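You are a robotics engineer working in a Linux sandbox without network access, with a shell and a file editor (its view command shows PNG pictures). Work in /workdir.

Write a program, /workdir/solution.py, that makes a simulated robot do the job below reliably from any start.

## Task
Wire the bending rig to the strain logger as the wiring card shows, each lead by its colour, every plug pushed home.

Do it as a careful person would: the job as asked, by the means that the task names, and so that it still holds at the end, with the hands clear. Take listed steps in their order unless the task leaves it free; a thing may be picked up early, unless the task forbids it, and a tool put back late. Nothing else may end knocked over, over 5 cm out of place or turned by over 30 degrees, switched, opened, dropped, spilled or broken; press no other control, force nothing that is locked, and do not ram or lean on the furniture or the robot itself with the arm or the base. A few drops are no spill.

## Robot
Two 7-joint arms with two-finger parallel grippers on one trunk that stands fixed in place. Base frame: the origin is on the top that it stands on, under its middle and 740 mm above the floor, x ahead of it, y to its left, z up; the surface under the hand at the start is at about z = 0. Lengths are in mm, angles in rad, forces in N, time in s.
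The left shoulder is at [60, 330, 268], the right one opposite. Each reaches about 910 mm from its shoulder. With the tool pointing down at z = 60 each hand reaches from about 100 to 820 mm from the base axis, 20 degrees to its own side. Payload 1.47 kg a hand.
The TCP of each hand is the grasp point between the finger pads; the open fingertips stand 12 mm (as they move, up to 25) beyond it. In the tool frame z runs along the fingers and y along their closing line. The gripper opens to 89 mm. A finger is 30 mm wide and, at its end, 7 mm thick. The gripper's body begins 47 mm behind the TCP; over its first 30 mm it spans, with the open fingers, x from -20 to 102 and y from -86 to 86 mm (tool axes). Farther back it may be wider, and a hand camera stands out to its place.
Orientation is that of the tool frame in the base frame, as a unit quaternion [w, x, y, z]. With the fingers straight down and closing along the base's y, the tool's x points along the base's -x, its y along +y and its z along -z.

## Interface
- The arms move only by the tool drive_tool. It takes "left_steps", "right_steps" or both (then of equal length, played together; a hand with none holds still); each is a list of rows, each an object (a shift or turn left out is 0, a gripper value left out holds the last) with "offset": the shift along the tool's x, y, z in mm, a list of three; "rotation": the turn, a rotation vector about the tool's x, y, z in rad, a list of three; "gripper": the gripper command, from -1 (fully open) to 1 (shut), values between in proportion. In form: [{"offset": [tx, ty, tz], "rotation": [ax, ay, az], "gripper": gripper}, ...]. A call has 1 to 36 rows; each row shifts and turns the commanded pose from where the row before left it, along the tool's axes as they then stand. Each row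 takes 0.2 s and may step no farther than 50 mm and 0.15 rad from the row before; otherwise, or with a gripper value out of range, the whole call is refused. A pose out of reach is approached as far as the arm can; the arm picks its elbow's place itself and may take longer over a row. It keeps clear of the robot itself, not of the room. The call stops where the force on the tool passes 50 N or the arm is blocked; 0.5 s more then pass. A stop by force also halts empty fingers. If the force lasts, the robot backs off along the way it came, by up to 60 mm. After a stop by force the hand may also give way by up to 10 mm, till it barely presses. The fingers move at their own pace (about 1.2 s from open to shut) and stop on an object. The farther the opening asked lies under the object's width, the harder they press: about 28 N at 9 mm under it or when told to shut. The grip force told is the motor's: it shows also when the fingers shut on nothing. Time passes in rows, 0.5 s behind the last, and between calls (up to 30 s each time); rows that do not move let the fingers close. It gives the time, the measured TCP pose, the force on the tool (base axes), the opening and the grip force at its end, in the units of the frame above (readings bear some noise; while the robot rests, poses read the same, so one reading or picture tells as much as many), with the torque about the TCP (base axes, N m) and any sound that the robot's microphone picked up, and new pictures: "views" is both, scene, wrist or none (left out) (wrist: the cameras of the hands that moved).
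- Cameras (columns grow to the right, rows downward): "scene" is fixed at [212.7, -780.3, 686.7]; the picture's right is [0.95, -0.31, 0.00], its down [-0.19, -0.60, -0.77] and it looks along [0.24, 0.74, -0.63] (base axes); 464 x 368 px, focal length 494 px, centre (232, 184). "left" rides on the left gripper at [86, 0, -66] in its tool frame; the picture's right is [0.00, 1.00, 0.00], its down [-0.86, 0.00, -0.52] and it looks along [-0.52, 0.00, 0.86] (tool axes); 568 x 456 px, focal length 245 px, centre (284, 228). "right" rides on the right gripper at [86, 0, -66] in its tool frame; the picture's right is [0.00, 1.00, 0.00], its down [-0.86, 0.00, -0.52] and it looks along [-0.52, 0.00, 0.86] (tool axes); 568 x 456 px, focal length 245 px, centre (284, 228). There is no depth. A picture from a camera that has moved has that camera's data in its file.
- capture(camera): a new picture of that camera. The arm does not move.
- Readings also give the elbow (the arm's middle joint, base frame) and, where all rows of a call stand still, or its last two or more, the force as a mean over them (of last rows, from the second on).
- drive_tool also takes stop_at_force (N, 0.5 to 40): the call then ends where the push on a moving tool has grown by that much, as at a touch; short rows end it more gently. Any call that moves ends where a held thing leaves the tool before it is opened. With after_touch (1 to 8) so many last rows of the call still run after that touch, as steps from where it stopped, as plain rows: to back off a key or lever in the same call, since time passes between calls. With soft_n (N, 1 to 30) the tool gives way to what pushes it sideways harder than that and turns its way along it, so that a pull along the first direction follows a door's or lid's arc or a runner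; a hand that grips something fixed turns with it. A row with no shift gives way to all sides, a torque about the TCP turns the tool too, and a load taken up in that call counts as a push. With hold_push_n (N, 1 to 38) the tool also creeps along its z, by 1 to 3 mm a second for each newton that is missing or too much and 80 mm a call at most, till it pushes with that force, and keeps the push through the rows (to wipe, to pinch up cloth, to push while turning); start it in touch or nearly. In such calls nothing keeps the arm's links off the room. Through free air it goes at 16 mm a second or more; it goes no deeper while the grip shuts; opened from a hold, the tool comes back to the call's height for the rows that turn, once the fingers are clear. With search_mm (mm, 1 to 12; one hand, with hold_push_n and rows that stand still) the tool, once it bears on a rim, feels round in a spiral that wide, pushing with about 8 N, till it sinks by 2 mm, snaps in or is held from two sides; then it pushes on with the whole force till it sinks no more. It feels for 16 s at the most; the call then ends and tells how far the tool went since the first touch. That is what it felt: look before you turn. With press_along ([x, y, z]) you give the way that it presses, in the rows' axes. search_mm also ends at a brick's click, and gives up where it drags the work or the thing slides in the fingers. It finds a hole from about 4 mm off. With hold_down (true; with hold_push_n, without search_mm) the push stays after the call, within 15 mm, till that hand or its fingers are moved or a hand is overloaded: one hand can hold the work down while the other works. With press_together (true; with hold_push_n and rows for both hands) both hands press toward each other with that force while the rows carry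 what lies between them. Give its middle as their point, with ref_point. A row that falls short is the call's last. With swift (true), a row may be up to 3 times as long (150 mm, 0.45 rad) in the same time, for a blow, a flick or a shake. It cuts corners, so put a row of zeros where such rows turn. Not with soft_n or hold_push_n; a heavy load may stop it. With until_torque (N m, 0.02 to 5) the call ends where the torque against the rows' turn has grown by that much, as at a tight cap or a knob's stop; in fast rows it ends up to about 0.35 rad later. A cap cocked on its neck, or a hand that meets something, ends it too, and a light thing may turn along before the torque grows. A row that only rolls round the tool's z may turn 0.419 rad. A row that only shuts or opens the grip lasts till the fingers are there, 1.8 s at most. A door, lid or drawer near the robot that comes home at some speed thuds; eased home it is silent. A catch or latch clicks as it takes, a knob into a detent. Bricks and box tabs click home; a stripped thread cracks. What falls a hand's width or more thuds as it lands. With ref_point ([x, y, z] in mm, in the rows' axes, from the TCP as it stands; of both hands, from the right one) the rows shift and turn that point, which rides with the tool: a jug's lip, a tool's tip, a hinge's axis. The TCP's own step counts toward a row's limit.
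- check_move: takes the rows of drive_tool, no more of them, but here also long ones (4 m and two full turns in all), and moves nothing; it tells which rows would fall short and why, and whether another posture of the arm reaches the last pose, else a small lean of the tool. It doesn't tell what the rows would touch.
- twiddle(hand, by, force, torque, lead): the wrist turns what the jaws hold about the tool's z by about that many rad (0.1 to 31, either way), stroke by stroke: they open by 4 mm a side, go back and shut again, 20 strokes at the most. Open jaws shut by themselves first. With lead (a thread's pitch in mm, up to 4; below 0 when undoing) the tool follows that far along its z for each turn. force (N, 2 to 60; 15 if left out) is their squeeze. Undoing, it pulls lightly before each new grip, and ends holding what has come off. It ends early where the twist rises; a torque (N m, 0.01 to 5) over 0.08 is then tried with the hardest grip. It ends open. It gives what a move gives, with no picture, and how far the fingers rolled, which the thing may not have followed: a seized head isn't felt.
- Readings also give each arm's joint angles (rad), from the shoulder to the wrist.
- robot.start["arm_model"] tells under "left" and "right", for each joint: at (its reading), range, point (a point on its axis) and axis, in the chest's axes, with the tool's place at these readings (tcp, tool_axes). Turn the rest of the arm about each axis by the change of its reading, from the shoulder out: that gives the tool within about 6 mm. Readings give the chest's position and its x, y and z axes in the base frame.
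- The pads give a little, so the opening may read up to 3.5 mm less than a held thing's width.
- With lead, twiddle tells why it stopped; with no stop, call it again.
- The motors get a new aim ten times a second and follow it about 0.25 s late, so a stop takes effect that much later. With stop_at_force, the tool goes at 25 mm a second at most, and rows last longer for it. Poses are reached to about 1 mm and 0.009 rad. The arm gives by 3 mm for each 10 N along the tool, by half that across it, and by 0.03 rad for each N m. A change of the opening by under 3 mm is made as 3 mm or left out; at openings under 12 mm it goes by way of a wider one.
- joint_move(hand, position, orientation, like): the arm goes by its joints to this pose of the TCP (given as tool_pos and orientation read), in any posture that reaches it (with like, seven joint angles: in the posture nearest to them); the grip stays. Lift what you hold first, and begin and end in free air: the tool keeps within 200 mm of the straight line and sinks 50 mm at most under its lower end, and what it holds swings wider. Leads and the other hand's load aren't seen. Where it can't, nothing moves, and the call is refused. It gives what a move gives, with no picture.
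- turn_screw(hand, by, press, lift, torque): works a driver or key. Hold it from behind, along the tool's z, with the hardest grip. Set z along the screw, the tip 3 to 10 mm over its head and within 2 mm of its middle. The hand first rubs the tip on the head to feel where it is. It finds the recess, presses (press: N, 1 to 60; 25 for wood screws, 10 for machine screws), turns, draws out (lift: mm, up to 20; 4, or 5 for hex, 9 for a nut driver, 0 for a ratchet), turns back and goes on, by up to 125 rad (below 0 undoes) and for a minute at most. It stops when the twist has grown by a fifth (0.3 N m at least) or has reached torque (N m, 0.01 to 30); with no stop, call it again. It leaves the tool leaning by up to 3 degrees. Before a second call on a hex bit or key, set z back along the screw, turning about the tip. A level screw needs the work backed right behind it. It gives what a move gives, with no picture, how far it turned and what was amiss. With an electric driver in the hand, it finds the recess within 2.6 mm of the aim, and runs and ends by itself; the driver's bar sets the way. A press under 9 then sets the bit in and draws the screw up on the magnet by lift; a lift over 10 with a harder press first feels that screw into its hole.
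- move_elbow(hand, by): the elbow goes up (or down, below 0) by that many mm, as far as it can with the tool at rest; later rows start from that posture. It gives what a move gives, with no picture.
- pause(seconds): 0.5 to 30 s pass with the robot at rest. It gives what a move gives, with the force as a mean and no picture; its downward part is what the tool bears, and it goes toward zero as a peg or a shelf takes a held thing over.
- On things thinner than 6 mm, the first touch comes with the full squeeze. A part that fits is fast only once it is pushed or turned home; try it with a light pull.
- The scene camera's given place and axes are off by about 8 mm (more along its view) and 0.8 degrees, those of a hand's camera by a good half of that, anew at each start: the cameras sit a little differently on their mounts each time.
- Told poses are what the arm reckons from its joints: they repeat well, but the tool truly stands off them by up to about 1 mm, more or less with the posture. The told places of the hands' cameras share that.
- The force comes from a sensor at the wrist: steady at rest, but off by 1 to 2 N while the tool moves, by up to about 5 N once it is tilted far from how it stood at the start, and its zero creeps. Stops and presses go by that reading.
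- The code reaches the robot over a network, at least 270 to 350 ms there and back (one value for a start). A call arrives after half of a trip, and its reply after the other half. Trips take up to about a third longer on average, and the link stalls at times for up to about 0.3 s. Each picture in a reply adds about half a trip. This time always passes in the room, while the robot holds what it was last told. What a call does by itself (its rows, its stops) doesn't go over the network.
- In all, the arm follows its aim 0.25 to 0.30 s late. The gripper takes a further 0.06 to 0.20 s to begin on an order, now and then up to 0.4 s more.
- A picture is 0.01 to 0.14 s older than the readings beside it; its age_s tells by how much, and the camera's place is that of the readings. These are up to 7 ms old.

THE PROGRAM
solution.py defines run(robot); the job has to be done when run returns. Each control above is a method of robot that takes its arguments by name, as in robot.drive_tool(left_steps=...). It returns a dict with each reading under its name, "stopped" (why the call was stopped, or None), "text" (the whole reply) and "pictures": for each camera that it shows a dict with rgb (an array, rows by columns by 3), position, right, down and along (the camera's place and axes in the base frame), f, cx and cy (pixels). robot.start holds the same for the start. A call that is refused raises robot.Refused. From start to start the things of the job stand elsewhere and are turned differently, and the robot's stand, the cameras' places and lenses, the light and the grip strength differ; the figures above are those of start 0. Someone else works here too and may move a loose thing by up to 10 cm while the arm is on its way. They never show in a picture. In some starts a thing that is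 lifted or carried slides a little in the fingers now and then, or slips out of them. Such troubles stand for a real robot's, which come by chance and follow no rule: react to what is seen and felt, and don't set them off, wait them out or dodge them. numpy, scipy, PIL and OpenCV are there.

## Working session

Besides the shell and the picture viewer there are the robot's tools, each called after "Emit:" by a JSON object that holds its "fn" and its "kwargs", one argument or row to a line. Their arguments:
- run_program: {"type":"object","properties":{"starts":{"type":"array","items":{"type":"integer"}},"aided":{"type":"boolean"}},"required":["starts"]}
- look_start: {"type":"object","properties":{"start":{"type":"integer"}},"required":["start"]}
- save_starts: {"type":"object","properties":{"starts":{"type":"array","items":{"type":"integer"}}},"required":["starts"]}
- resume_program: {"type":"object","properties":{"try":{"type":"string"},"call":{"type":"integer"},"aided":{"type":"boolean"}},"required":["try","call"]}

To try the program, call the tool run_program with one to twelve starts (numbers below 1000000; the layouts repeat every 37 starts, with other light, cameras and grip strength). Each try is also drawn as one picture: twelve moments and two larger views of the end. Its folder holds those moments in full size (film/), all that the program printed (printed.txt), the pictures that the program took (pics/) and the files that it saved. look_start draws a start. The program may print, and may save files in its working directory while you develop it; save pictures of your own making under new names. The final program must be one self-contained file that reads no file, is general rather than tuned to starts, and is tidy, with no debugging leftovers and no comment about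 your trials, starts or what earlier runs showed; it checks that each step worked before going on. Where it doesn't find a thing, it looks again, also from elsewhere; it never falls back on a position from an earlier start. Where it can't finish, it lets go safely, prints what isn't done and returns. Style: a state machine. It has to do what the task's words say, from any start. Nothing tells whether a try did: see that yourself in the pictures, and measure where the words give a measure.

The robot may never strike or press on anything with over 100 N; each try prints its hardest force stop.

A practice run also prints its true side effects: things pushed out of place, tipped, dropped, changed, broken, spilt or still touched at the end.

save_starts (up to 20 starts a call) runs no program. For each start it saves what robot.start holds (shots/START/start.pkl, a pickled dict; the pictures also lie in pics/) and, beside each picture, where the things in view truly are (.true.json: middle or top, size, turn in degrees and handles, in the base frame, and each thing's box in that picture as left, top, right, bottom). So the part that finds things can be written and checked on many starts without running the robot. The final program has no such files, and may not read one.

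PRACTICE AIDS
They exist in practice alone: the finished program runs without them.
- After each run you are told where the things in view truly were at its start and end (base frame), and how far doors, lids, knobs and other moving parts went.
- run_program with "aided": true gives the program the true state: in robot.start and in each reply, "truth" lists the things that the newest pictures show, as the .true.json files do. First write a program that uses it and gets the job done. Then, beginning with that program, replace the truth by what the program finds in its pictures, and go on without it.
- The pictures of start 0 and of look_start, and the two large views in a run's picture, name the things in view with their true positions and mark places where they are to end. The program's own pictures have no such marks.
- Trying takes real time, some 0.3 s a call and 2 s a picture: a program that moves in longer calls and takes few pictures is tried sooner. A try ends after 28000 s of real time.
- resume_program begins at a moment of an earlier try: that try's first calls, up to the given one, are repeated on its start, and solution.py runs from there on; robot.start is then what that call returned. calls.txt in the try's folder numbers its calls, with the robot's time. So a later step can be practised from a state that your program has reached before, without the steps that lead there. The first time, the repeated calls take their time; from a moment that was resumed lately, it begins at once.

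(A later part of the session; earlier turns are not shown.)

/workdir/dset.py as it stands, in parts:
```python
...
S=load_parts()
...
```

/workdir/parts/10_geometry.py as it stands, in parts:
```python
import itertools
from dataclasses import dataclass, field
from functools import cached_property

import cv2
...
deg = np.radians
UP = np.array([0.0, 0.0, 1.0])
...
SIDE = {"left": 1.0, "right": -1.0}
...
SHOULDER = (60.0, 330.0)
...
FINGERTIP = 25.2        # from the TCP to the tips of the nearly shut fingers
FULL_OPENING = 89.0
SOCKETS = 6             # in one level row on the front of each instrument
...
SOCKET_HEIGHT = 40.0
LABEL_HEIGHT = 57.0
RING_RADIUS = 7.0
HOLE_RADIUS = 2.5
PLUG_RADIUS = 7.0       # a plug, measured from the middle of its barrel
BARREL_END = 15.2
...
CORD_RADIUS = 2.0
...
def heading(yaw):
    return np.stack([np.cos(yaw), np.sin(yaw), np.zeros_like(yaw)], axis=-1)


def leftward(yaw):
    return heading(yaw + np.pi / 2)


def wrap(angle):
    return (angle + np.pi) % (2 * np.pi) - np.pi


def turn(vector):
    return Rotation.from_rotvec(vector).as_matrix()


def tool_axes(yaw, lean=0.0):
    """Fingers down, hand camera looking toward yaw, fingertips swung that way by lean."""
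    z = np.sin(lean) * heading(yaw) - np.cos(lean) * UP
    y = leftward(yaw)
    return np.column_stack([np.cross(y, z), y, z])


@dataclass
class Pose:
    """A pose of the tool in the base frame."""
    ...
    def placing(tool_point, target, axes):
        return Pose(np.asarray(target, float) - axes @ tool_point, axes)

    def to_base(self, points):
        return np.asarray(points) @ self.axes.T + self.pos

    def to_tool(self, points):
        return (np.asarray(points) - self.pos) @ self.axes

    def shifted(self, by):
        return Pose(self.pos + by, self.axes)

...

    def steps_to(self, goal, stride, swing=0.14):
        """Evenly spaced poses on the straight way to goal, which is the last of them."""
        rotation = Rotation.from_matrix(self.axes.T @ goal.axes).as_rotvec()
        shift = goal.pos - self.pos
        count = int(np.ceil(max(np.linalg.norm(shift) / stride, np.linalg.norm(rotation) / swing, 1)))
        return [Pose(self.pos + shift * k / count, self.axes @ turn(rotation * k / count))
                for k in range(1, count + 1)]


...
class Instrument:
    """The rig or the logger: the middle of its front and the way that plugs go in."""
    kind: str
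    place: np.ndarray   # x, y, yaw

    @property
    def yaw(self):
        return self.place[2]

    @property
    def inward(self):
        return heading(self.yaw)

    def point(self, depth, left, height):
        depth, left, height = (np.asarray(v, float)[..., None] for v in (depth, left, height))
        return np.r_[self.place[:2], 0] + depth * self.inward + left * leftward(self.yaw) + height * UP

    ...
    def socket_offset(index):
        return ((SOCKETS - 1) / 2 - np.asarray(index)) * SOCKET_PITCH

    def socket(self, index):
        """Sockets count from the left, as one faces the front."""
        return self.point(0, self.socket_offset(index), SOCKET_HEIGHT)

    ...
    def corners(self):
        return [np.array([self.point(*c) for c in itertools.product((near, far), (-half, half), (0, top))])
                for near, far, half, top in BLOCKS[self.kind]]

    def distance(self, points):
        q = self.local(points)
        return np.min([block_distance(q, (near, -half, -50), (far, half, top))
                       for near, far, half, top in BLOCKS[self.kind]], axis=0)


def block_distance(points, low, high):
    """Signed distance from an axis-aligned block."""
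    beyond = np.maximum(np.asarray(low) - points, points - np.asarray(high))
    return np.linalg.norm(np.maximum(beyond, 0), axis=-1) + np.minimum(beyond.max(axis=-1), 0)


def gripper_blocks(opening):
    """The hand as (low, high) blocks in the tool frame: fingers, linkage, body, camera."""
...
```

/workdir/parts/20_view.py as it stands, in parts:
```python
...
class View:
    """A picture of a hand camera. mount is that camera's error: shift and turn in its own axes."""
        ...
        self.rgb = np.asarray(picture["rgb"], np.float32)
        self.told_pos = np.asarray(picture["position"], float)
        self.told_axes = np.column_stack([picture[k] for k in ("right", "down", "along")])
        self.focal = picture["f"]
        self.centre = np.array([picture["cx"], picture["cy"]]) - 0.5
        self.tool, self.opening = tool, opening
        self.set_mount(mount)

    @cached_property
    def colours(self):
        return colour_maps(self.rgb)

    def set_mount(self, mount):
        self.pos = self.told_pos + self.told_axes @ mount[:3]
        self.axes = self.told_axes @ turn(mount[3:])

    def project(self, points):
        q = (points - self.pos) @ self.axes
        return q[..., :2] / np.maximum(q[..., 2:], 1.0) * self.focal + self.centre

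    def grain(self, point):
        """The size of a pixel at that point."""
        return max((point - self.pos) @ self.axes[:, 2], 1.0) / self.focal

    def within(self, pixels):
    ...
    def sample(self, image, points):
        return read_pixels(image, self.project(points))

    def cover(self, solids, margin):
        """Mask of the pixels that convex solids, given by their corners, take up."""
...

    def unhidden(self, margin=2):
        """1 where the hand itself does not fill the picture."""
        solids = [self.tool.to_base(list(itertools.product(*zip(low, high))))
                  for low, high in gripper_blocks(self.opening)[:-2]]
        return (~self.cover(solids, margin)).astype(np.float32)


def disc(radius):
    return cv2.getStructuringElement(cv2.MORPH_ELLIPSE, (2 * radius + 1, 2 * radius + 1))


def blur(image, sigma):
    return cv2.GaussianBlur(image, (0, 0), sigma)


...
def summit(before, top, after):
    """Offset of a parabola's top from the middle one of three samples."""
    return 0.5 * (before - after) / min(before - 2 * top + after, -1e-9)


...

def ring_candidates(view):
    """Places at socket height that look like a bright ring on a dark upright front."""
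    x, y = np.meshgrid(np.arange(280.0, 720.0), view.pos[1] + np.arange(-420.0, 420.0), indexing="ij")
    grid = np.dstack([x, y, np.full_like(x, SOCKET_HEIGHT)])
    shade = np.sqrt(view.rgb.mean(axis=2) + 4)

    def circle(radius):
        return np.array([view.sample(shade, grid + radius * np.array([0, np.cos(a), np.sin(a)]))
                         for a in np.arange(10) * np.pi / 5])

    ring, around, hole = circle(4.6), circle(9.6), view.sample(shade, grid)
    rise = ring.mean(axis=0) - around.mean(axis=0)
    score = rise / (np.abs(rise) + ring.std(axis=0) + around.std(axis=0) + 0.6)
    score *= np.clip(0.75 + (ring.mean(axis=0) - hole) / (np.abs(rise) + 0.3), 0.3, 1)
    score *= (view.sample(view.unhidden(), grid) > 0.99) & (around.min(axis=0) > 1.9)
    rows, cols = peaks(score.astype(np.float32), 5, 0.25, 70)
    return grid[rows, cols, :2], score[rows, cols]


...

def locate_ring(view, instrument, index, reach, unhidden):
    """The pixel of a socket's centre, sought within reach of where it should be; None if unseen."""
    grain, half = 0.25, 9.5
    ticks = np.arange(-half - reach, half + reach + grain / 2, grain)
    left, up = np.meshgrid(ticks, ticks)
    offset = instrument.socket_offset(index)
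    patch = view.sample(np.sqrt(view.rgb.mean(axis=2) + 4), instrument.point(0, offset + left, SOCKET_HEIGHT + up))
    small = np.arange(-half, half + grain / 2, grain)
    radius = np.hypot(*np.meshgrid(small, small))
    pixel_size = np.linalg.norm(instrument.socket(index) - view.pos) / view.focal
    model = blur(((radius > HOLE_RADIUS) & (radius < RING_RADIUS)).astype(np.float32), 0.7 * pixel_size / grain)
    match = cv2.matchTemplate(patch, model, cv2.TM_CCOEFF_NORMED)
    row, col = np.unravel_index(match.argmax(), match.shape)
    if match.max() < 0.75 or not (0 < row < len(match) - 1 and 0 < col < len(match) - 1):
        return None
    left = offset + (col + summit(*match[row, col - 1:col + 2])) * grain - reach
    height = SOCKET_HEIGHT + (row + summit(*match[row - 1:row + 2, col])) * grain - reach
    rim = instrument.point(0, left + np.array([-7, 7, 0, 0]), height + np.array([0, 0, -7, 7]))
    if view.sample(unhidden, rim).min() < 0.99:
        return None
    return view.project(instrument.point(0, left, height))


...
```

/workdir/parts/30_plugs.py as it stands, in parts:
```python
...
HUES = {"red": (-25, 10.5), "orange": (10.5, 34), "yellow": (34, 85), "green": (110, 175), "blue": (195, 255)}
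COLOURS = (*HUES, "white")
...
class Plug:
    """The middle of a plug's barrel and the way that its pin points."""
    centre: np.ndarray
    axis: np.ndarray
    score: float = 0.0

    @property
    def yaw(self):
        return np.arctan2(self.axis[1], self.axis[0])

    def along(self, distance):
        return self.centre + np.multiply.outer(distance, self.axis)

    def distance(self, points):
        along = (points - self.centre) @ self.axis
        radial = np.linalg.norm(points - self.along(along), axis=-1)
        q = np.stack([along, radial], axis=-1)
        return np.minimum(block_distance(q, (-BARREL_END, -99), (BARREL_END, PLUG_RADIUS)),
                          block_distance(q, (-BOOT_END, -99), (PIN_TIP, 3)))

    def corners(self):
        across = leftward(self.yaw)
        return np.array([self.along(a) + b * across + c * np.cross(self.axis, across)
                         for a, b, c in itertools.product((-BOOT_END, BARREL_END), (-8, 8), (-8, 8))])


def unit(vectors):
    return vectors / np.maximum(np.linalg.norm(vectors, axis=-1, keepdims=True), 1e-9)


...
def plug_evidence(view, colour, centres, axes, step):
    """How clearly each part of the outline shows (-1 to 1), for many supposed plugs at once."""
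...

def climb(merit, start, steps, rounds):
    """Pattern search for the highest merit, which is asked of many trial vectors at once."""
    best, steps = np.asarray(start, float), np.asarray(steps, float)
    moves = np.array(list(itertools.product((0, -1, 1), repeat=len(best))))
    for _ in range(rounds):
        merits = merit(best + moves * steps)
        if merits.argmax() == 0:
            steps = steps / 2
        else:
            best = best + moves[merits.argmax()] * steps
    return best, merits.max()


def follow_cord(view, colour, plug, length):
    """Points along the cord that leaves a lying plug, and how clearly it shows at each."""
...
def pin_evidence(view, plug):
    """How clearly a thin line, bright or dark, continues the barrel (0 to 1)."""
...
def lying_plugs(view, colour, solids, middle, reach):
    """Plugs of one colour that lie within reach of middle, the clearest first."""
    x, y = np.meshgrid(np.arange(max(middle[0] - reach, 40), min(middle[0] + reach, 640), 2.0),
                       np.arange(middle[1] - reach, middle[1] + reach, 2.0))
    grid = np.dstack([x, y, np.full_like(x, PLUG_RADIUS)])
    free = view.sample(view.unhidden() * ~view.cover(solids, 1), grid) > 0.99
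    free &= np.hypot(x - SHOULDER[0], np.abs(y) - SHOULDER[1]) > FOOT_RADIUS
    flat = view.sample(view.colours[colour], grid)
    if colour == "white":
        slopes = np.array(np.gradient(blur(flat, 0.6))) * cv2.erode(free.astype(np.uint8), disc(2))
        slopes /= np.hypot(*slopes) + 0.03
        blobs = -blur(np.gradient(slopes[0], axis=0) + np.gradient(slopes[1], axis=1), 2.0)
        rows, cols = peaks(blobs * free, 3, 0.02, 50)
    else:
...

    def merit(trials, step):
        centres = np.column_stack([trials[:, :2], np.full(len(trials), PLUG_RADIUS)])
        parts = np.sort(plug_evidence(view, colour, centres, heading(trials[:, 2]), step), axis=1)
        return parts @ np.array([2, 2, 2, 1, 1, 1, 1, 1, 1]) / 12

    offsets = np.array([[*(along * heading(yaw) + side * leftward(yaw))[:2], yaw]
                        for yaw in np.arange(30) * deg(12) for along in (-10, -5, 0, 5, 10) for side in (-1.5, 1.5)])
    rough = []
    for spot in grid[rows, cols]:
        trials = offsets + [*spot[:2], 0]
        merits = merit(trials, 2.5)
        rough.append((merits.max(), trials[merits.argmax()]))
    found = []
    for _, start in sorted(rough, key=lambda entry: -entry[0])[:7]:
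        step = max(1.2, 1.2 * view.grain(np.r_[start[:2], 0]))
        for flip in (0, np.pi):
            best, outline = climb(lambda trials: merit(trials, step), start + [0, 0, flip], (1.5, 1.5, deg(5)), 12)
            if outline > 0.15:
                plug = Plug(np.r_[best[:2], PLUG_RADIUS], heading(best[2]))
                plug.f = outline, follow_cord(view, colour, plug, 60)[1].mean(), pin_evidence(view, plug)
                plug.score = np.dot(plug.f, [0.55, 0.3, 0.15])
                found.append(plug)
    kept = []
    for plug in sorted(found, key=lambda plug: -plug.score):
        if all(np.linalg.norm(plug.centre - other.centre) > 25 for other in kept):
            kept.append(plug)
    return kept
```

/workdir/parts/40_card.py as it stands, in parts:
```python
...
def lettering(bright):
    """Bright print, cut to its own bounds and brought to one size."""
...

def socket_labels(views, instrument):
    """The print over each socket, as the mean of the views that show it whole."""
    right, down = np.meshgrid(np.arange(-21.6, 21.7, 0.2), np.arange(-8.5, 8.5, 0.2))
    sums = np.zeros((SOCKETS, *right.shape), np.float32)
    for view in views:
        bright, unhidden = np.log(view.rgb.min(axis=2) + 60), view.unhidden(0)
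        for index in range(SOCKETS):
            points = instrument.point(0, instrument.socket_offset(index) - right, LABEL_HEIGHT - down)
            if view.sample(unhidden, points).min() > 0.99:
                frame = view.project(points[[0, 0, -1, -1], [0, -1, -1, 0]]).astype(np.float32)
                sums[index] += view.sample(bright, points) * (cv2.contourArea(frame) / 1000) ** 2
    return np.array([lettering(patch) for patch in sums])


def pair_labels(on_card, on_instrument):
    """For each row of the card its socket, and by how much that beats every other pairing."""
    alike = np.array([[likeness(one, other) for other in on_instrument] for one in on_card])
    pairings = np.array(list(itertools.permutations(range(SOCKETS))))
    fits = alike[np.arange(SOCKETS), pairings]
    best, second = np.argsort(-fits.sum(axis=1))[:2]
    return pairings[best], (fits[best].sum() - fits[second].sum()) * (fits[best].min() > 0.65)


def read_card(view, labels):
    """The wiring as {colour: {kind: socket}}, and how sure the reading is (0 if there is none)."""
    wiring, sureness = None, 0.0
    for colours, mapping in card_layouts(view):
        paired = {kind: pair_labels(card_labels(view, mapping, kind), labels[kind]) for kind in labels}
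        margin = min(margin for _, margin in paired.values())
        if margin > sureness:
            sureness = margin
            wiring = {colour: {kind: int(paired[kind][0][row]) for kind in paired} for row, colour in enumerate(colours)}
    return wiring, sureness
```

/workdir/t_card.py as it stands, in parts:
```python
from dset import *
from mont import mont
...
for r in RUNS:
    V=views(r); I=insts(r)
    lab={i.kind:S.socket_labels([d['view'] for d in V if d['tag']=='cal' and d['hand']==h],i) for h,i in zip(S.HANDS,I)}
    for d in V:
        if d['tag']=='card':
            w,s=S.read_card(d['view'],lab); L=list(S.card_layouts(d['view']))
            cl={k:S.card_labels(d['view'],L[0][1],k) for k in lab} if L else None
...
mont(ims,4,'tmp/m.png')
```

```bash
cd /workdir && cut -c1-620 runs/011_start0/out.txt | head -12; python3 - <<'E'
import json,glob,numpy as np
for s in range(27):
    P={}
    for f in glob.glob('/workdir/shots/%d/pics/*.true.json'%s):
        d=json.load(open(f)); d=d if isinstance(d,list) else d.get('things',d)
        for t in d:
            if 'plug' in t['name']: P[(t['name'][:3],tuple(t['centre'][:2]))]=1
    L=[(n,int(c[0]),int(c[1]),int(np.hypot(c[0]-60,abs(c[1])-330))) for n,c in P if np.hypot(c[0]-60,abs(c[1])-330)<195]
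    if L: print(s,L)
E
```

```text
[3 3] left 130 -150 90 {'stopped': None, 'text': 'every row is in reach', 'every row is in reach': '', 'truth': [{'name': 'green lead', 'centre': [332.0, 32.0, 3.0], 'corners': [[332.0, -208.0, 7.0], [332.0, -208.0, 7.0], [333.0, 272.0, 7.0], [333.0, 272.0, 7.0]], 'top_z': 8.0}, {'name': 'green plug', 'centre': [333.0, 297.0, 7.0], 'size': [14.0, 14.0, 54.0], 'yaw': 0.0, 'tilt': 90, 'foot_top_z': [0.0, 14.0]}, {'name': 'green plug', 'centre': [332.0, -233.0, 7.0], 'size': [14.0, 14.0, 54.0], 'yaw': -1.0, 'tilt': 90, 'foot_top_z': [0.0, 14.0]}, {'name': 'red lead', 'centre': [221.0, 2.0, 3.0], 'corners': [[219.0, 
[7 3] left 130 220 90 {'stopped': None, 'text': 'left hand would fall short: row 3 (row 3: joint 2, 4 at its end (1 is at the shoulder); short by 60.0 mm and 0.0 rad; another posture of the arm reaches the last pose)', 'left hand would fall short': 'row 3 (row 3: joint 2, 4 at its end (1 is at the shoulder); short by 60.0 mm and 0.0 rad; another posture of the arm reaches the last pose)', 'truth': [{'name': 'green lead', 'centre': [332.0, 32.0, 3.0], 'corners': [[332.0, -208.0, 7.0], [332.0, -208.0, 7.0], [333.0, 272.0, 7.0], [333.0, 272.0, 7.0]], 'top_z': 8.0}, {'name': 'green plug', 'centre': [333.0, 297.0, 7.0
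[8 3] left 130 270 90 {'stopped': None, 'text': "left hand would fall short: row 2, 3 (row 2: the arm would meet the robot's body; short by 40.0 mm and 0.262 rad; no clear posture reaches the last pose from here)", 'left hand would fall short': "row 2, 3 (row 2: the arm would meet the robot's body; short by 40.0 mm and 0.262 rad; no clear posture reaches the last pose from here)", 'truth': [{'name': 'green lead', 'centre': [332.0, 32.0, 3.0], 'corners': [[332.0, -208.0, 7.0], [332.0, -208.0, 7.0], [333.0, 272.0, 7.0], [333.0, 272.0, 7.0]], 'top_z': 8.0}, {'name': 'green plug', 'centre': [333.0, 297.0, 7.0], 'size
[11 3] left 130 450 90 {'stopped': None, 'text': "left hand would fall short: row 2, 3 (row 2: the arm would meet the robot's body; short by 32.0 mm and 0.175 rad; no clear posture reaches the last pose from here; it does with the tool turned by [-0.192, 0.192, 0.017] rad about the base axes)", 'left hand would fall short': "row 2, 3 (row 2: the arm would meet the robot's body; short by 32.0 mm and 0.175 rad; no clear posture reaches the last pose from here; it does with the tool turned by [-0.192, 0.192, 0.017] rad about the base axes)", 'truth': [{'name': 'green lead', 'centre': [332.0, 32.0, 3.0], 'corners': [
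[61 3] left 130 450 0 {'stopped': None, 'text': "left hand would fall short: row 1, 2 (row 1: the arm would meet the robot's body; short by 176.0 mm and 0.035 rad; another posture of the arm reaches the last pose)", 'left hand would fall short': "row 1, 2 (row 1: the arm would meet the robot's body; short by 176.0 mm and 0.035 rad; another posture of the arm reaches the last pose)", 'truth': [{'name': 'green lead', 'centre': [332.0, 32.0, 3.0], 'corners': [[332.0, -208.0, 7.0], [332.0, -208.0, 7.0], [333.0, 272.0, 7.0], [333.0, 272.0, 7.0]], 'top_z': 8.0}, {'name': 'green plug', 'centre': [333.0, 297.0, 7.0], 'si
[107 3] right 130 220 90 {'stopped': None, 'text': 'right hand would fall short: row 3 (row 3: joint 2, 4 at its end (1 is at the shoulder); short by 58.0 mm and 0.0 rad; another posture of the arm reaches the last pose)', 'right hand would fall short': 'row 3 (row 3: joint 2, 4 at its end (1 is at the shoulder); short by 58.0 mm and 0.0 rad; another posture of the arm reaches the last pose)', 'truth': [{'name': 'green lead', 'centre': [332.0, 32.0, 3.0], 'corners': [[332.0, -208.0, 7.0], [332.0, -208.0, 7.0], [333.0, 272.0, 7.0], [333.0, 272.0, 7.0]], 'top_z': 8.0}, {'name': 'green plug', 'centre': [333.0, 297.0
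[108 3] right 130 270 90 {'stopped': None, 'text': "right hand would fall short: row 2, 3 (row 2: the arm would meet the robot's body; short by 42.0 mm and 0.279 rad; no clear posture reaches the last pose from here)", 'right hand would fall short': "row 2, 3 (row 2: the arm would meet the robot's body; short by 42.0 mm and 0.279 rad; no clear posture reaches the last pose from here)", 'truth': [{'name': 'green lead', 'centre': [332.0, 32.0, 3.0], 'corners': [[332.0, -208.0, 7.0], [332.0, -208.0, 7.0], [333.0, 272.0, 7.0], [333.0, 272.0, 7.0]], 'top_z': 8.0}, {'name': 'green plug', 'centre': [333.0, 297.0, 7.0], 
[111 3] right 130 450 90 {'stopped': None, 'text': "right hand would fall short: row 2, 3 (row 2: the arm would meet the robot's body; short by 34.0 mm and 0.175 rad; no clear posture reaches the last pose from here; it does with the tool turned by [0.192, 0.192, -0.017] rad about the base axes)", 'right hand would fall short': "row 2, 3 (row 2: the arm would meet the robot's body; short by 34.0 mm and 0.175 rad; no clear posture reaches the last pose from here; it does with the tool turned by [0.192, 0.192, -0.017] rad about the base axes)", 'truth': [{'name': 'green lead', 'centre': [332.0, 32.0, 3.0], 'corners
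[118 3] right 160 270 90 {'stopped': None, 'text': 'right hand would fall short: row 3 (row 3: joint 2, 4 at its end (1 is at the shoulder); short by 81.0 mm and 0.0 rad; no clear posture reaches the last pose from here; it does with the tool turned by [-0.262, 0.0, 0.0] rad about the base axes)', 'right hand would fall short': 'row 3 (row 3: joint 2, 4 at its end (1 is at the shoulder); short by 81.0 mm and 0.0 rad; no clear posture reaches the last pose from here; it does with the tool turned by [-0.262, 0.0, 0.0] rad about the base axes)', 'truth': [{'name': 'green lead', 'centre': [332.0, 32.0, 3.0], 'corners
[161 3] right 130 450 0 {'stopped': None, 'text': "right hand would fall short: row 1, 2 (row 1: the arm would meet the robot's body; short by 177.0 mm and 0.035 rad; another posture of the arm reaches the last pose)", 'right hand would fall short': "row 1, 2 (row 1: the arm would meet the robot's body; short by 177.0 mm and 0.035 rad; another posture of the arm reaches the last pose)", 'truth': [{'name': 'green lead', 'centre': [332.0, 32.0, 3.0], 'corners': [[332.0, -208.0, 7.0], [332.0, -208.0, 7.0], [333.0, 272.0, 7.0], [333.0, 272.0, 7.0]], 'top_z': 8.0}, {'name': 'green plug', 'centre': [333.0, 297.0, 7.0],
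[202 3] END real 71 cpu 1
0 [('red', 225, 267, 176), ('red', 219, -263, 172)]
1 [('red', 194, 206, 182), ('red', 146, -321, 86)]
2 [('red', 200, 216, 180), ('red', 174, -313, 115)]
3 [('red', 178, 446, 165)]
4 [('red', 205, -243, 169)]
5 [('red', 182, -312, 123)]
6 [('red', 178, -403, 138)]
8 [('gre', 229, -417, 190), ('red', 207, -208, 191)]
9 [('blu', 171, 186, 181)]
10 [('red', 191, -354, 133), ('ora', 198, 218, 177)]
11 [('red', 175, -214, 163), ('ora', 191, -327, 131)]
12 [('red', 221, -342, 161)]
13 [('gre', 232, -398, 184), ('red', 224, 292, 168), ('blu', 213, -312, 154)]
14 [('red', 174, -333, 114)]
15 [('red', 191, 246, 155)]
18 [('red', 226, -229, 194)]
19 [('red', 142, 247, 116), ('red', 196, -281, 144), ('blu', 202, 221, 179)]
20 [('red', 173, 215, 161), ('red', 151, -315, 92)]
21 [('red', 168, 201, 168), ('red', 203, -328, 143)]
23 [('gre', 206, -406, 164), ('red', 191, -216, 173), ('ora', 221, 225, 192)]
24 [('red', 184, 182, 193), ('red', 233, -345, 173)]
25 [('red', 182, 256, 142), ('red', 165, -273, 119)]
26 [('red', 204, -363, 147)]
```

```bash
cd /workdir
sed -n '/^def run/,$p' runs/009_start0/solution.py | cut -c1-220 | head -60; sed -n 1,30p runs/009_start0/printed.txt | cut -c1-260
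```

```text
def run(robot):
    import sys; sys.stdout=open('out.txt','w',buffering=1)
    x=X(robot); v=robot.start['pictures']['scene']['position'].sum(); me=KEYS[min(KEYS,key=lambda k:abs(k-v))]
    def plugs(c): return [(t['centre'],t['yaw'],t['tilt']) for t in x.last['truth'] if t['name']==c+' plug']
    def pick(h,pc,yaw,tip=1.,lean=3):
        R=tool_R(yaw,lean); hold=np.array([-6.,0,25.2-7+tip+21*np.sin(np.radians(lean))]); pc=np.array([*pc,7.])
        x.go('above',h,pc-R@hold+[0,0,70],R,grip=g_of(22),views='none')
        x.go('down',h,pc-R@hold,R,step=15,views='none')
        x.call('close','drive_tool',**{h+'_steps':[{'gripper':1},{}]},views='wrist'); x.brief(h)
        p,Rm=x.pose(h); hold=Rm.T@(pc-p)
        x.go('up',h,p+[0,0,50],R,step=20,views='none'); return hold
    def insert(h,c,hold,box,k,tilt=0,dz=0,dy=0,dyaw=0,push=24,lean=3):
        a=np.radians(box[2]); n=np.array([np.cos(a),np.sin(a),0]); t=np.array([-n[1],n[0],0])
        S=np.array([box[0],box[1],40+dz])+t*((2.5-k)*44+dy); R0=tool_R(box[2],lean); tip=hold+R0.T@n*27
        R=tool_R(box[2]+dyaw,lean+tilt)
        def rel():
            p,Rm=x.pose(h); e=p+Rm@tip-S; return np.round([e@n,e@t+dy,e[2]+dz],1)
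        x.go('carry',h,S-n*30-R@tip+[0,0,10],R,step=20,views='none')
        x.go('pre',h,S-n*5-R@tip,R,step=10)
        r=x.go('touch',h,S+n*10-R@tip,R,step=1.5,stop_at_force=3); a0=rel(); t0=r['time']
        r=x.call('search','drive_tool',**{h+'_steps':[{}]*3},hold_push_n=push,search_mm=6,press_along=[float(v) for v in R.T@n],views='wrist'); x.brief(h)
        print('RES',h,'tilt',tilt,'dyaw',dyaw,'touch',a0,'end',rel(),r.get('heard'),round(r['time']-t0,1),str(r['stopped'])[30:70],[q for q in plugs(c) if q[0][2]>20])
        r=x.go('pull',h,x.pose(h)[0]-n*6,R,step=1,views='none'); f=r[h+'_ft_force']
        r=x.go('pull',h,x.pose(h)[0]-n*30,R,step=2); print('RES   pull',f,r['stopped'],r.get('heard'),rel(),r[h+'_finger_gap'],[q for q in plugs(c) if q[0][2]>20])
    RIG=(458.3,158.3,-.65); LOG=(435.9,-161.9,-3.5)
    if me==0:
        h='right'
        x.go('a',h,[340,-170,150],tool_R(-93.5,0),views='none',grip=g_of(22))
        for z in (134,132,130,128,126):
            x.go('b',h,[402,-170,z],tool_R(-93.5,0),views='none',step=15)
            x.go('probe',h,[425,-170,z],tool_R(-93.5,0),views='none',step=2,stop_at_force=3)
            print('RES PROBE y',x.pose(h)[0][2]-110,435.4-x.pose(h)[0][0],x.last[h+'_finger_gap'])
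        x.go('a',h,[300,-480,150],tool_R(-93.5,0),views='none')
        for lean in (20,30,40):
            x.go('a',h,[300,-480,75],tool_R(-90,lean),views='none')
            x.go('a',h,[300,-480,20],tool_R(-90,lean),views='none',step=2,stop_at_force=3); print('RES lean',lean,x.pose(h)[0])
        x.go('a',h,[300,-480,150],tool_R(-90,0),views='none')
        for h,pc,yaw,c in (('right',(403,-258.5),-2,'yellow'),('left',(422,268.5),-2,'yellow')):
            q=min(plugs(c),key=lambda q:abs(q[0][1]-pc[1])); pc=np.array([q[0][0],q[0][1]-1.5*np.sign(pc[1])])
            R=tool_R(yaw,0)
            x.go('a',h,[350,pc[1],150],R,views='none',grip=g_of(40))
            x.go('a',h,[pc[0]-4,pc[1],55],R)
            x.go('a',h,[pc[0]-4,pc[1],26],R,step=1.5,stop_at_force=2); print('RES end touch',x.pose(h)[0],x.last[h+'_ft_force'],plugs(c))
            x.go('a',h,[pc[0]-4,pc[1],max(x.pose(h)[0][2]+.5,30)],R,step=1.5,views='none')
            x.call('close','drive_tool',**{h+'_steps':[{'gripper':g_of(27)},{}]},views='wrist'); print('RES end',x.last[h+'_finger_gap'],x.last[h+'_finger_force'],x.last[h+'_ft_force'],plugs(c))
            x.go('a',h,x.pose(h)[0]+[0,0,25],R,step=10)
            x.go('a',h,x.pose(h)[0]+[-60,np.sign(pc[1])*90,0],tool_R(np.sign(pc[1])*10,0),step=15); print('RES moved',x.pose(h)[0],x.last[h+'_finger_gap'],plugs(c))
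            x.go('a',h,x.pose(h)[0]+[0,0,-24],x.pose(h)[1],step=10,views='none')
            x.call('open','drive_tool',**{h+'_steps':[{'gripper':g_of(40)},{}]})
            x.go('a',h,x.pose(h)[0]+[0,0,120],R,step=20,views='both');print('RES laid',plugs(c))
    else:
        T={37:[dict(tilt=4),dict(tilt=8),dict(tilt=12)],74:[dict(dz=.8),dict(dz=4.5),dict(dy=-3,dz=-3)],111:[dict(dyaw=4),dict(tilt=-5),dict(dyaw=8)]}[me]
        for h,c,pc,yaw,box,k in (('left','green',(333,297),90,RIG,1),('right','blue',(301,-304),-91,LOG,3)):
            hold=pick(h,pc,yaw,tip=1 if h=='left' else 4.3)
            for t in T: insert(h,c,hold,box,k,**t)
            x.go('a',h,[330,np.sign(pc[1])*280,70],tool_R(yaw/2,3),views='none')
    x.save()
```

```bash
cd /workdir && python3 - <<'E'
s=open('parts/10_geometry.py').read()
s=s.replace("from dataclasses import dataclass, field\nfrom functools import cached_property\n","from collections import Counter\nfrom dataclasses import dataclass\nfrom enum import Enum, auto\nfrom functools import cached_property, lru_cache\n")
s=s.replace('''@dataclass
class Instrument:''','''@dataclass(eq=False)
class Instrument:''').replace('''    place: np.ndarray   # x, y, yaw
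''','''    place: np.ndarray           # x, y, yaw
    labels: np.ndarray = None   # pictures of the print over the sockets
''')
s+='''

@lru_cache(maxsize=None)
def gripper_surface(opening):
    """Points all over the hand's blocks, in the tool frame."""
    faces = []
    for low, high in gripper_blocks(opening):
        ticks = [np.linspace(a, b, int((b - a) / 9) + 2) for a, b in zip(low, high)]
        points = np.stack(np.meshgrid(*ticks), axis=-1).reshape(-1, 3)
        faces.append(points[((points == low) | (points == high)).any(axis=1)])
    return np.concatenate(faces)
'''
open('parts/10_geometry.py','w').write(s)

s=open('parts/20_view.py').read()
a=s.index('def locate_ring')
s=s[:a]+'''def front_patch(instrument, index, height, shape):
    """A grid of points on the front, as a picture of that shape, centred over or on a socket."""
    down, right = (np.indices(shape) - (np.array(shape)[:, None, None] - 1) / 2) * PATCH_GRAIN
    return instrument.point(0, instrument.socket_offset(index) - right, height - down)


def locate_mark(view, instrument, index, height, model, reach):
    """The pixel of a ring or label, sought within reach of where it should be; None if unseen."""
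    margin = int(reach / PATCH_GRAIN)
    patch = view.sample(view.shade, front_patch(instrument, index, height, np.add(model.shape, 2 * margin)))
    match = cv2.matchTemplate(patch, model, cv2.TM_CCOEFF_NORMED)
    row, col = np.unravel_index(match.argmax(), match.shape)
    if match.max() < 0.75 or not (0 < row < 2 * margin and 0 < col < 2 * margin):
        return None
    right = (col + summit(*match[row, col - 1:col + 2]) - margin) * PATCH_GRAIN
    down = (row + summit(*match[row - 1:row + 2, col]) - margin) * PATCH_GRAIN
    tall, wide = 0.37 * PATCH_GRAIN * np.array(model.shape)
    points = instrument.point(0, instrument.socket_offset(index) - right + np.array([0, -wide, wide, 0, 0]),
                              height - down + np.array([0, 0, 0, -tall, tall]))
    return view.project(points[0]) if view.sample(view.unhidden, points).min() > 0.99 else None


def sightings(view, instrument, height, models, reach):
    seen = [(index, locate_mark(view, instrument, index, height, model, reach)) for index, model in models.items()]
    return [(view, index, height, pixel) for index, pixel in seen if pixel is not None]


def ring_sightings(view, instrument, indices, reach):
    radius = np.hypot(*np.indices((77, 77)) - 38) * PATCH_GRAIN
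    ring = ((radius > HOLE_RADIUS) & (radius < RING_RADIUS)).astype(np.float32)
    models = {index: blur(ring, 0.8 * view.grain(instrument.socket(index)) / PATCH_GRAIN) for index in indices}
    return sightings(view, instrument, SOCKET_HEIGHT, models, reach)


def label_sightings(view, instrument, reach):
    return sightings(view, instrument, LABEL_HEIGHT, dict(enumerate(instrument.labels)), reach)


def label_pictures(views, instrument):
    """The print over each socket, as the mean of the views that show it whole."""
    sums = np.zeros((SOCKETS, 69, 173), np.float32)
    for view, index in itertools.product(views, range(SOCKETS)):
        points = front_patch(instrument, index, LABEL_HEIGHT, sums.shape[1:])
        if view.sample(view.unhidden, points).min() > 0.99:
            frame = view.project(points[[0, 0, -1, -1], [0, -1, -1, 0]]).astype(np.float32)
            sums[index] += view.sample(view.shade, points) * (cv2.contourArea(frame) / 1000) ** 2
    return sums


def sighting_misses(seen, place):
    trial = Instrument("", place)
    return np.concatenate([view.project(trial.point(0, trial.socket_offset(index), height)) - pixel
                           for view, index, height, pixel in seen])


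def calibrate(seen, instrument, mount):
    """Camera mount and instrument place that explain all sightings, and the typical miss in pixels."""
    spread = np.r_[[5.0] * 3, [deg(0.5)] * 3]
    views = {sighting[0] for sighting in seen}

    def misses(v):
        for view in views:
            view.set_mount(v[:6] * spread)
        return sighting_misses(seen, v[6:])

    fit = least_squares(lambda v: np.r_[misses(v) / 0.5, v[:6]], np.r_[mount / spread, instrument.place],
                        loss="soft_l1", x_scale=np.r_[np.ones(8), 0.01])
    return fit.x[:6] * spread, fit.x[6:], np.abs(misses(fit.x)).mean()


def track(view, instrument, free):
    """Corrects an instrument's place from its labels and free rings; False if they are not there."""
    seen = label_sightings(view, instrument, 10) + ring_sightings(view, instrument, free, 10)
    if len(seen) < 2:
        return False
    spread = np.array([5.0, 5.0, deg(1.5)])
    fit = least_squares(lambda v: np.r_[sighting_misses(seen, instrument.place + v * spread) / 0.5, v],
                        np.zeros(3), loss="soft_l1")
    place = instrument.place + fit.x * spread
    if np.median(np.abs(sighting_misses(seen, place))) > 1.0:
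        return False
    instrument.place = place
    return True
'''
s=s.replace('''    def unhidden(self, margin=2):''','''    @cached_property
    def unhidden(self):''').replace("(~self.cover(solids, margin))","(~self.cover(solids, 1))").replace("unhidden()","unhidden")
s=s.replace('''    def set_mount(self, mount):''','''    @cached_property
    def shade(self):
        return np.sqrt(self.rgb.mean(axis=2) + 4)

    def set_mount(self, mount):''',1)
s=s.replace("    shade = np.sqrt(view.rgb.mean(axis=2) + 4)\n","").replace("view.sample(shade,","view.sample(view.shade,")
s=s.replace('''sockets

def ring_candidates''','''sockets

PATCH_GRAIN = 0.25


def ring_candidates''')
open('parts/20_view.py','w').write(s)

s=open('parts/40_card.py').read()
a=s.index('def socket_labels'); b=s.index('def pair_labels')
s=s[:a]+s[b:]
s=s.replace("def read_card(view, labels):","def read_card(view, instruments):").replace('''    wiring, sureness = None, 0.0
''','''    labels = {each.kind: [lettering(picture) for picture in each.labels] for each in instruments}
    wiring, sureness = None, 0.0
''')
open('parts/40_card.py','w').write(s)

s=open('parts/30_plugs.py').read()
s=s.replace("unhidden()","unhidden")
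s=s.replace('''    score: float = 0.0
''','''    score: float = 0.0
    view: View = None
''')
s=s.replace('''                plug = Plug(np.r_[best[:2], PLUG_RADIUS], heading(best[2]))
                plug.f = outline, follow_cord(view, colour, plug, 60)[1].mean(), pin_evidence(view, plug)
                plug.score = np.dot(plug.f, [0.55, 0.3, 0.15])
''','''                plug = Plug(np.r_[best[:2], PLUG_RADIUS], heading(best[2]), view=view)
                cord = follow_cord(view, colour, plug, 60)[1].mean()
                plug.score = min(0.55 * outline + 0.3 * cord + 0.15 * pin_evidence(view, plug), outline + 0.1 * cord)
''')
s=s.replace('''        parts = np.sort(plug_evidence(view, colour, centres, heading(trials[:, 2]), step), axis=1)
        return parts @ np.array([2, 2, 2, 1, 1, 1, 1, 1, 1]) / 12
''','''        return outline_merit(view, colour, centres, heading(trials[:, 2]), step)
''').replace("def merit(trials, step):","def merit(trials, step=None):")
s=s.replace('''        step = max(1.2, 1.2 * view.grain(np.r_[start[:2], 0]))
''','').replace("climb(lambda trials: merit(trials, step), start","climb(merit, start")
s=s.replace('''def climb(''','''def outline_merit(view, colour, centres, axes, step=None):
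    """The mean evidence, in which the weakest parts count double."""
    parts = plug_evidence(view, colour, centres, axes, step or 1.2 * max(view.grain(centres[0]), 1))
    return np.sort(parts, axis=1) @ np.array([2, 2, 2, 1, 1, 1, 1, 1, 1]) / 12


def climb(''')
s+='''

def raised_plug(colour, far, near):
    """The plug of two sightings, if they agree that it is off the table; else the near sighting."""
    rays = [unit(plug.centre - plug.view.pos) for plug in (far, near)]
    lengths = np.linalg.lstsq(np.column_stack([-rays[0], rays[1]]), far.view.pos - near.view.pos, rcond=None)[0]
    centre = near.view.pos + lengths[1] * rays[1]
    gap = np.linalg.norm(far.view.pos + lengths[0] * rays[0] - centre)
    if gap > 3 or not 13 < centre[2] < 70 or rays[0] @ rays[1] > np.cos(deg(12)):
        return near

    def axes(trials):
        return unit(heading(trials[..., 3]) + trials[..., 4:] * UP)

    def merit(trials):
        return sum(outline_merit(plug.view, colour, trials[:, :3], axes(trials)) for plug in (far, near)) / 2

    best, score = climb(merit, [*centre, near.yaw, 0], (1, 1, 2, deg(5), 0.15), 20)
    return Plug(best[:3], axes(best), score, near.view) if score > 0.5 else near
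'''
open('parts/30_plugs.py','w').write(s)
for f in ('t_det.py',):
    s=open(f).read().replace('unhidden()','unhidden'); open(f,'w').write(s)
s=open('t_card.py').read()
s=s.replace("    lab={i.kind:S.socket_labels([d['view'] for d in V if d['tag']=='cal' and d['hand']==h],i) for h,i in zip(S.HANDS,I)}","    for h,i in zip(S.HANDS,I): i.labels=S.label_pictures([d['view'] for d in V if d['tag']=='cal' and d['hand']==h],i)\n    lab={i.kind:np.array([S.lettering(p) for p in i.labels]) for i in I}").replace("S.read_card(d['view'],lab)","S.read_card(d['view'],I)")
open('t_card.py','w').write(s)
E
cat > parts/45_bench.py <<'E'


# ---------------------------------------------------------------- planning

GRIP_LEAN = deg(4)                          # keeps the hand's body off the logger
GRIP_POINT = np.array([-7.0, 0.0, 20.0])    # where the barrel's middle sits in the fingers
CORD_SPAN = 500.0                           # the farthest that a lead's plugs may be drawn apart
CRUISE_HEIGHT = 130.0
GRIP_WIDTH = {"barrel": 2 * PLUG_RADIUS, "ends": 2 * BARREL_END, "cord": 2 * CORD_RADIUS}


@dataclass(eq=False)
class End:
    """One end of a lead and the socket that it belongs in."""
    colour: str
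    instrument: Instrument
    socket: int
    hand: str               # the one on the instrument's side
    home: bool = False
    plug: Plug = None       # where it was last seen lying

    def seat(self):
        inward = self.instrument.inward
        return Plug(self.instrument.socket(self.socket) - BARREL_END * inward, inward)


@dataclass(eq=False)
class Grasp:
    """A hold on a plug's barrel, on the barrel's two ends or on the cord behind it."""
    end: End
    kind: str
    hand: str
    pose: Pose
    opening: float
    cost: float
    plug: Plug = None       # in the tool frame, once it is held

    def pose_for(self, centre, yaw):
        """The pose that puts the held plug there, level."""
        lean = np.arctan2(self.plug.axis[2], -self.plug.axis[0])
        return Pose.placing(self.plug.centre, centre, tool_axes(yaw, lean))


def wrist_turn(hand, yaw):
    """The tool's yaw, counted from the middle of what that wrist can turn."""
    return wrap(yaw - SIDE[hand] * np.pi / 2)


def shoulder_distance(hand, points):
    return np.hypot(points[..., 0] - SHOULDER[0], points[..., 1] - SIDE[hand] * SHOULDER[1])


def comfortable(hand, pose):
    """Whether the pose is well clear of the arm's joint limits and of its own column."""
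    wrist, camera = shoulder_distance(hand, pose.to_base([(0, 0, -150), (100, 0, -80)]))
    return 180 < wrist < 720 and camera > 115 and abs(wrist_turn(hand, pose.yaw)) < deg(112)


class Bench:
    """What is known of the things on the table, and the choice of grasps among them."""

    def __init__(self):
        self.instruments = {}
        self.ends = []
        self.views = []

    def partner(self, end):
        return next(other for other in self.ends if other.colour == end.colour and other is not end)

    def seated(self):
        return [end.seat() for end in self.ends if end.home]

    def lying(self, but):
        return [end.plug for end in self.ends if end.plug and not end.home and end is not but]

    def free_sockets(self, instrument):
        return [end.socket for end in self.ends if end.instrument is instrument and not end.home]

    def solids(self):
        return ([block for each in self.instruments.values() for block in each.corners()]
                + [plug.corners() for plug in self.seated()])

    def instrument_distance(self, points):
        return np.min([each.distance(points) for each in self.instruments.values()], axis=0, initial=999)

    @staticmethod
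    def plug_clearance(pose, opening, plugs):
        if not plugs:
            return 999.0
        stations, radii = np.array([(-22, 4), (-10, 7.5), (-3, 7), (3, 7), (10, 7.5), (21, 1.5), (27, 1.5)]).T
        points = pose.to_tool([plug.along(stations) for plug in plugs])
        return min((block_distance(points, low, high) - radii).min() for low, high in gripper_blocks(opening))

    def clearance(self, pose, opening):
        """The room between the hand and all that is fixed: the instruments and the plugs in them."""
        return min(self.instrument_distance(pose.to_base(gripper_surface(round(opening)))).min(),
                   self.plug_clearance(pose, opening, self.seated()))

    def other_leads(self, colour, points):
        """Whether every view that shows a point has a lead of another colour there."""
        taken, shown = np.ones(points.shape[:-1], bool), np.zeros(points.shape[:-1], bool)
        for view in self.views:
            visible = view.sample(view.unhidden, points) > 0.99
            leads = np.any([view.sample(view.leads[other], points) > 0.3 for other in COLOURS if other != colour], 0)
            taken &= leads | ~visible
            shown |= visible
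        return taken & shown

    def clutter(self, colour, footprints):
        """For each footprint, the shares of it with other cords on the table and in the air."""
        points = footprints[:, :, None] * [1, 1, 0] + np.outer([3, 14, 22, 30, 38, 46], UP)
        taken = self.other_leads(colour, points)
        return taken[..., 0].mean(axis=1), taken[..., 1:].any(axis=-1).mean(axis=1)

    def rated(self, end, kind, options):
        """The options (hand, pose, opening, cost) that have room, as grasps, the best first."""
        grasps = []
        for hand, pose, opening, cost in options:
            if not comfortable(hand, pose) or min(self.clearance(pose.shifted(lift * UP), opening)
                                                  for lift in (0, 15, 30)) < 4:
                continue
            inside = [(x, y, FINGERTIP) for x in np.linspace(-15, 15, 11) for y in np.linspace(-0.5, 0.5, 9) * opening]
            low, high = self.clutter(end.colour, pose.to_base([inside]))
            crowding = max(2 - self.plug_clearance(pose, opening, self.lying(but=end)), 0)
            cost += (25 if kind == "cord" else 3) * low[0] + 10 * high[0] + 0.5 * crowding
            grasps.append(Grasp(end, kind, hand, pose, opening, cost))
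        return sorted(grasps, key=lambda grasp: grasp.cost)

    def barrel_grasps(self, end, hands=HANDS):
        """Grasps from which the plug can be pushed in: across the barrel, the camera behind it."""
        plug = end.plug
        axes = tool_axes(plug.yaw, GRIP_LEAN + np.clip(np.arcsin(plug.axis[2]), -0.4, 0.4))
        return self.rated(end, "barrel", [
            (hand, Pose.placing(GRIP_POINT + [along, aside, 0], plug.centre, axes), opening,
             cost + 0.1 * abs(along) + 1.5 * (hand != end.hand))
            for hand in hands for along in (0, -4)
            for opening, aside, cost in ((26, 0, 0), (23, 1.5, 0.1), (23, -1.5, 0.1), (20, 0, 0.3))])

    def end_grasps(self, end):
        """Grasps along the plug, for which the hand needs little room beside it."""
        return self.rated(end, "ends", [
            (hand, Pose.placing(np.array([aside, 0, FINGERTIP + 1]), end.plug.centre,
                                tool_axes(end.plug.yaw + way * np.pi / 2, deg(lean))), 42,
             1 + 0.03 * abs(lean) + 0.05 * abs(aside) + (hand != end.hand))
            for hand in HANDS for way in (1, -1) for lean in (0, 12, 24, -12) for aside in (0, -6)])

    def cord_grasps(self, end):
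        """Pinches of the cord where it shows plainly."""
        traces = [follow_cord(view, end.colour, end.plug, 280) for view in self.views]
        points, shown = max(traces, key=lambda found: found[1].mean() + found[1][:10].mean())
        options = []
        for k in range(5, len(points) - 3, 2):
            if shown[k - 3:k + 4].min() > 0.45 and shown[:k].mean() > 0.5:
                run = points[k - 3] - points[k + 3]
                middle = points[k - 2:k + 3].mean(axis=0) * [1, 1, 0]
                options += [(hand, Pose.placing(FINGERTIP * UP, middle, tool_axes(np.arctan2(run[1], run[0]) + flip)),
                             18, 2 + 0.02 * k + 0.3 * (hand != end.hand)) for hand in HANDS for flip in (0, np.pi)]
        return self.rated(end, "cord", options)

    def place_costs(self, end, centres, yaws):
        """How awkward it would be to take that end's plug by its barrel in each of these places."""
        centres = centres * [1, 1, 0] + PLUG_RADIUS * UP
        spots = np.array([(a, b) for a in np.linspace(-24, 24, 9) for b in np.linspace(-18, 18, 7)])
        low, high = self.clutter(end.colour, centres[:, None] + spots[:, :1] * heading(yaws)[:, None]
                                 + spots[:, 1:] * leftward(yaws)[:, None])
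        shortfalls = [220 - shoulder_distance(end.hand, centres), 2 * (95 - self.instrument_distance(centres)),
                      170 - centres[:, 0], np.abs(centres[:, 1]) - 430, -SIDE[end.hand] * centres[:, 1],
                      *(2 * (36 - plug.distance(centres)) for plug in self.lying(but=end))]
        partner = self.partner(end)
        if partner.home:
            shortfalls.append(20 * (np.linalg.norm(centres - partner.seat().centre, axis=1) - CORD_SPAN + 30))
        return np.maximum(shortfalls, 0).sum(axis=0) + 50 * low + 120 * high

    def free_place(self, end, near, yaw):
        """The best place nearby to lay that end's plug down."""
        moves = np.array([length * heading(deg(way)) for length in range(30, 160, 12) for way in range(0, 360, 15)])
        centres = near * [1, 1, 0] + moves + PLUG_RADIUS * UP
        costs = self.place_costs(end, centres, np.full(len(moves), yaw)) + 0.1 * np.linalg.norm(moves, axis=1)
        return centres[np.argmin(costs + 0.5 * np.maximum(moves[:, 0], 0))]

    def drags(self, grasp):
        """Poses to draw a pinched cord to, so that its plug trails to a better place, the best first."""
        end, partner = grasp.end, self.partner(grasp.end)
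        moves = np.array([length * heading(deg(way)) for length in range(50, 220, 20) for way in range(0, 360, 15)])
        start = end.plug.centre * [1, 1, 0]
        pinch = grasp.pose.pos * [1, 1, 0]
        slack = np.linalg.norm(start - pinch)
        trail = start - (pinch + moves)
        limp = pinch + moves + unit(trail) * np.minimum(np.linalg.norm(trail, axis=1, keepdims=True), slack)
        costs = (self.place_costs(end, limp, np.arctan2(trail[:, 1], trail[:, 0]))
                 + self.place_costs(end, start + moves, np.full(len(moves), end.plug.yaw))
                 + 0.15 * np.linalg.norm(moves, axis=1))
        if partner.home:
            stretch = np.linalg.norm(pinch + moves - partner.seat().centre, axis=1)
            costs[stretch > max(CORD_SPAN - slack - 40, np.linalg.norm(pinch - partner.seat().centre))] = np.inf
        elif partner.plug:
            costs += 0.7 * self.place_costs(partner, partner.plug.centre + moves * [0.5, 1, 0],
                                            np.full(len(moves), partner.plug.yaw))
        goals = (grasp.pose.shifted(moves[k]) for k in np.argsort(costs) if np.isfinite(costs[k]))
        return (goal for goal in goals if all(comfortable(grasp.hand, pose) and self.clearance(pose, 20) > 4
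                                              for pose in grasp.pose.steps_to(goal, 30)))
E
python3 - <<'E'
s=open('/workdir/parts/20_view.py').read()
s=s.replace('''    @cached_property
    def shade(self):''','''    @cached_property
    def leads(self):
        """For each colour, 1 where the picture shows a lead of it."""
        masks = {colour: self.colours[colour] > 0.17 for colour in HUES}
        masks["white"] = cv2.morphologyEx(self.colours["white"], cv2.MORPH_TOPHAT, disc(5)) > 0.11
        return {colour: mask.astype(np.float32) for colour, mask in masks.items()}

    @cached_property
    def shade(self):''',1)
open('/workdir/parts/20_view.py','w').write(s)
E
cat > parts/50_arms.py <<'E'


# ---------------------------------------------------------------- the arms

class Interrupted(Exception):
    """A move did not run as planned."""


def grip_command(opening):
    return float(np.clip(1 - 2 * opening / FULL_OPENING, -1, 1))


class Arms:
    """The robot's controls in terms of poses, with its latest readings."""

    MOST_ROWS = 36

    def __init__(self, robot):
        self.robot = robot
        self.readings = dict(robot.start)
        self.mounts = {hand: np.zeros(6) for hand in HANDS}
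        self.heard = ""

    def call(self, control, **arguments):
        reply = getattr(self.robot, control)(**arguments)
        self.readings.update(reply)
        self.heard += str(reply.get("heard") or "")
        return reply

    def pose(self, hand):
        w, x, y, z = self.readings[hand + "_orientation"]
        return Pose(np.array(self.readings[hand + "_tool_pos"], float), Rotation.from_quat([x, y, z, w]).as_matrix())

    def force(self, hand):
        return np.array(self.readings[hand + "_ft_force"], float)

    def opening(self, hand):
        return self.readings[hand + "_finger_gap"]

    def rows(self, ways, stride, swing=0.14):
        """Rows that take each hand through its poses, all hands reaching theirs together."""
        last = {hand: self.pose(hand) for hand in ways}
        rows = {hand: [] for hand in ways}
        for goals in zip(*ways.values()):
            count = max(len(last[hand].steps_to(goal, stride, swing)) for hand, goal in zip(ways, goals))
            for hand, goal in zip(ways, goals):
                for pose in last[hand].steps_to(goal, stride, swing, count):
                    rotation = Rotation.from_matrix(last[hand].axes.T @ pose.axes).as_rotvec()
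                    rows[hand].append({"offset": last[hand].to_tool(pose.pos).tolist(), "rotation": rotation.tolist()})
                    last[hand] = pose
        return rows

    def drive(self, rows, **options):
        """Plays the rows of one hand or both; returns why they were stopped, or None."""
        for first in range(0, max(map(len, rows.values())), self.MOST_ROWS):
            steps = {hand + "_steps": each[first:first + self.MOST_ROWS] for hand, each in rows.items()}
            stopped = self.call("drive_tool", **steps, **options)["stopped"]
            if stopped:
                return stopped
        return None

    def move(self, ways, stride=35.0, openings=None):
        """A move through free air."""
        rows = self.rows(ways, stride)
        for hand, opening in (openings or {}).items():
            rows[hand][0]["gripper"] = grip_command(opening)
        stopped = self.drive(rows)
        if stopped:
            raise Interrupted(stopped)

    def feel(self, hand, goal, gently, force=4.0):
        """Moves toward goal till something is touched, the last stretch gently; True if it was."""
        start = self.pose(hand)
        gap = goal.pos - start.pos
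        stretch = unit(gap) * min(gently, np.linalg.norm(gap))
        rows = self.rows({hand: [goal.shifted(-stretch)]}, 5.0)[hand]
        count = int(np.linalg.norm(stretch) / 1.5) + 1
        return bool(self.drive({hand: rows + [{"offset": (stretch @ goal.axes / count).tolist()}] * count},
                               stop_at_force=force))

    def reaches(self, hand, way):
        rows = self.rows({hand: way}, 500.0, 1.5)[hand]
        return "would fall short" not in self.robot.check_move(**{hand + "_steps": rows})["text"]

    def grip(self, hand, opening):
        self.drive({hand: [{"gripper": grip_command(opening)}, {}]})
        return self.opening(hand)

    def look(self, hand):
        picture = self.call("capture", camera=hand)["pictures"][hand]
        return View(picture, self.pose(hand), self.opening(hand), self.mounts[hand])

    def unwind(self, hand, goal):
        """Goes to goal in the posture that leaves the wrist room to turn outward."""
        x, y, z, w = Rotation.from_matrix(goal.axes).as_quat().tolist()
        self.call("joint_move", hand=hand, position=goal.pos.tolist(), orientation=[w, x, y, z],
                  like=[0.9, -0.6, -0.3, 2.4, -0.2, 1.2, -2.2])
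E
python3 - <<'E'
s=open('/workdir/parts/10_geometry.py').read()
s=s.replace("def steps_to(self, goal, stride, swing=0.14):","def steps_to(self, goal, stride, swing=0.14, fewest=1):").replace("np.linalg.norm(rotation) / swing, 1)))","np.linalg.norm(rotation) / swing, fewest)))")
open('/workdir/parts/10_geometry.py','w').write(s)
E
python3 t_card.py | cut -c1-50 | awk '{print $3,$4}' | sort | uniq -c
```

```text
      1 None 0.00
      3 True 0.03
     14 True 0.04
      6 True 0.05
```

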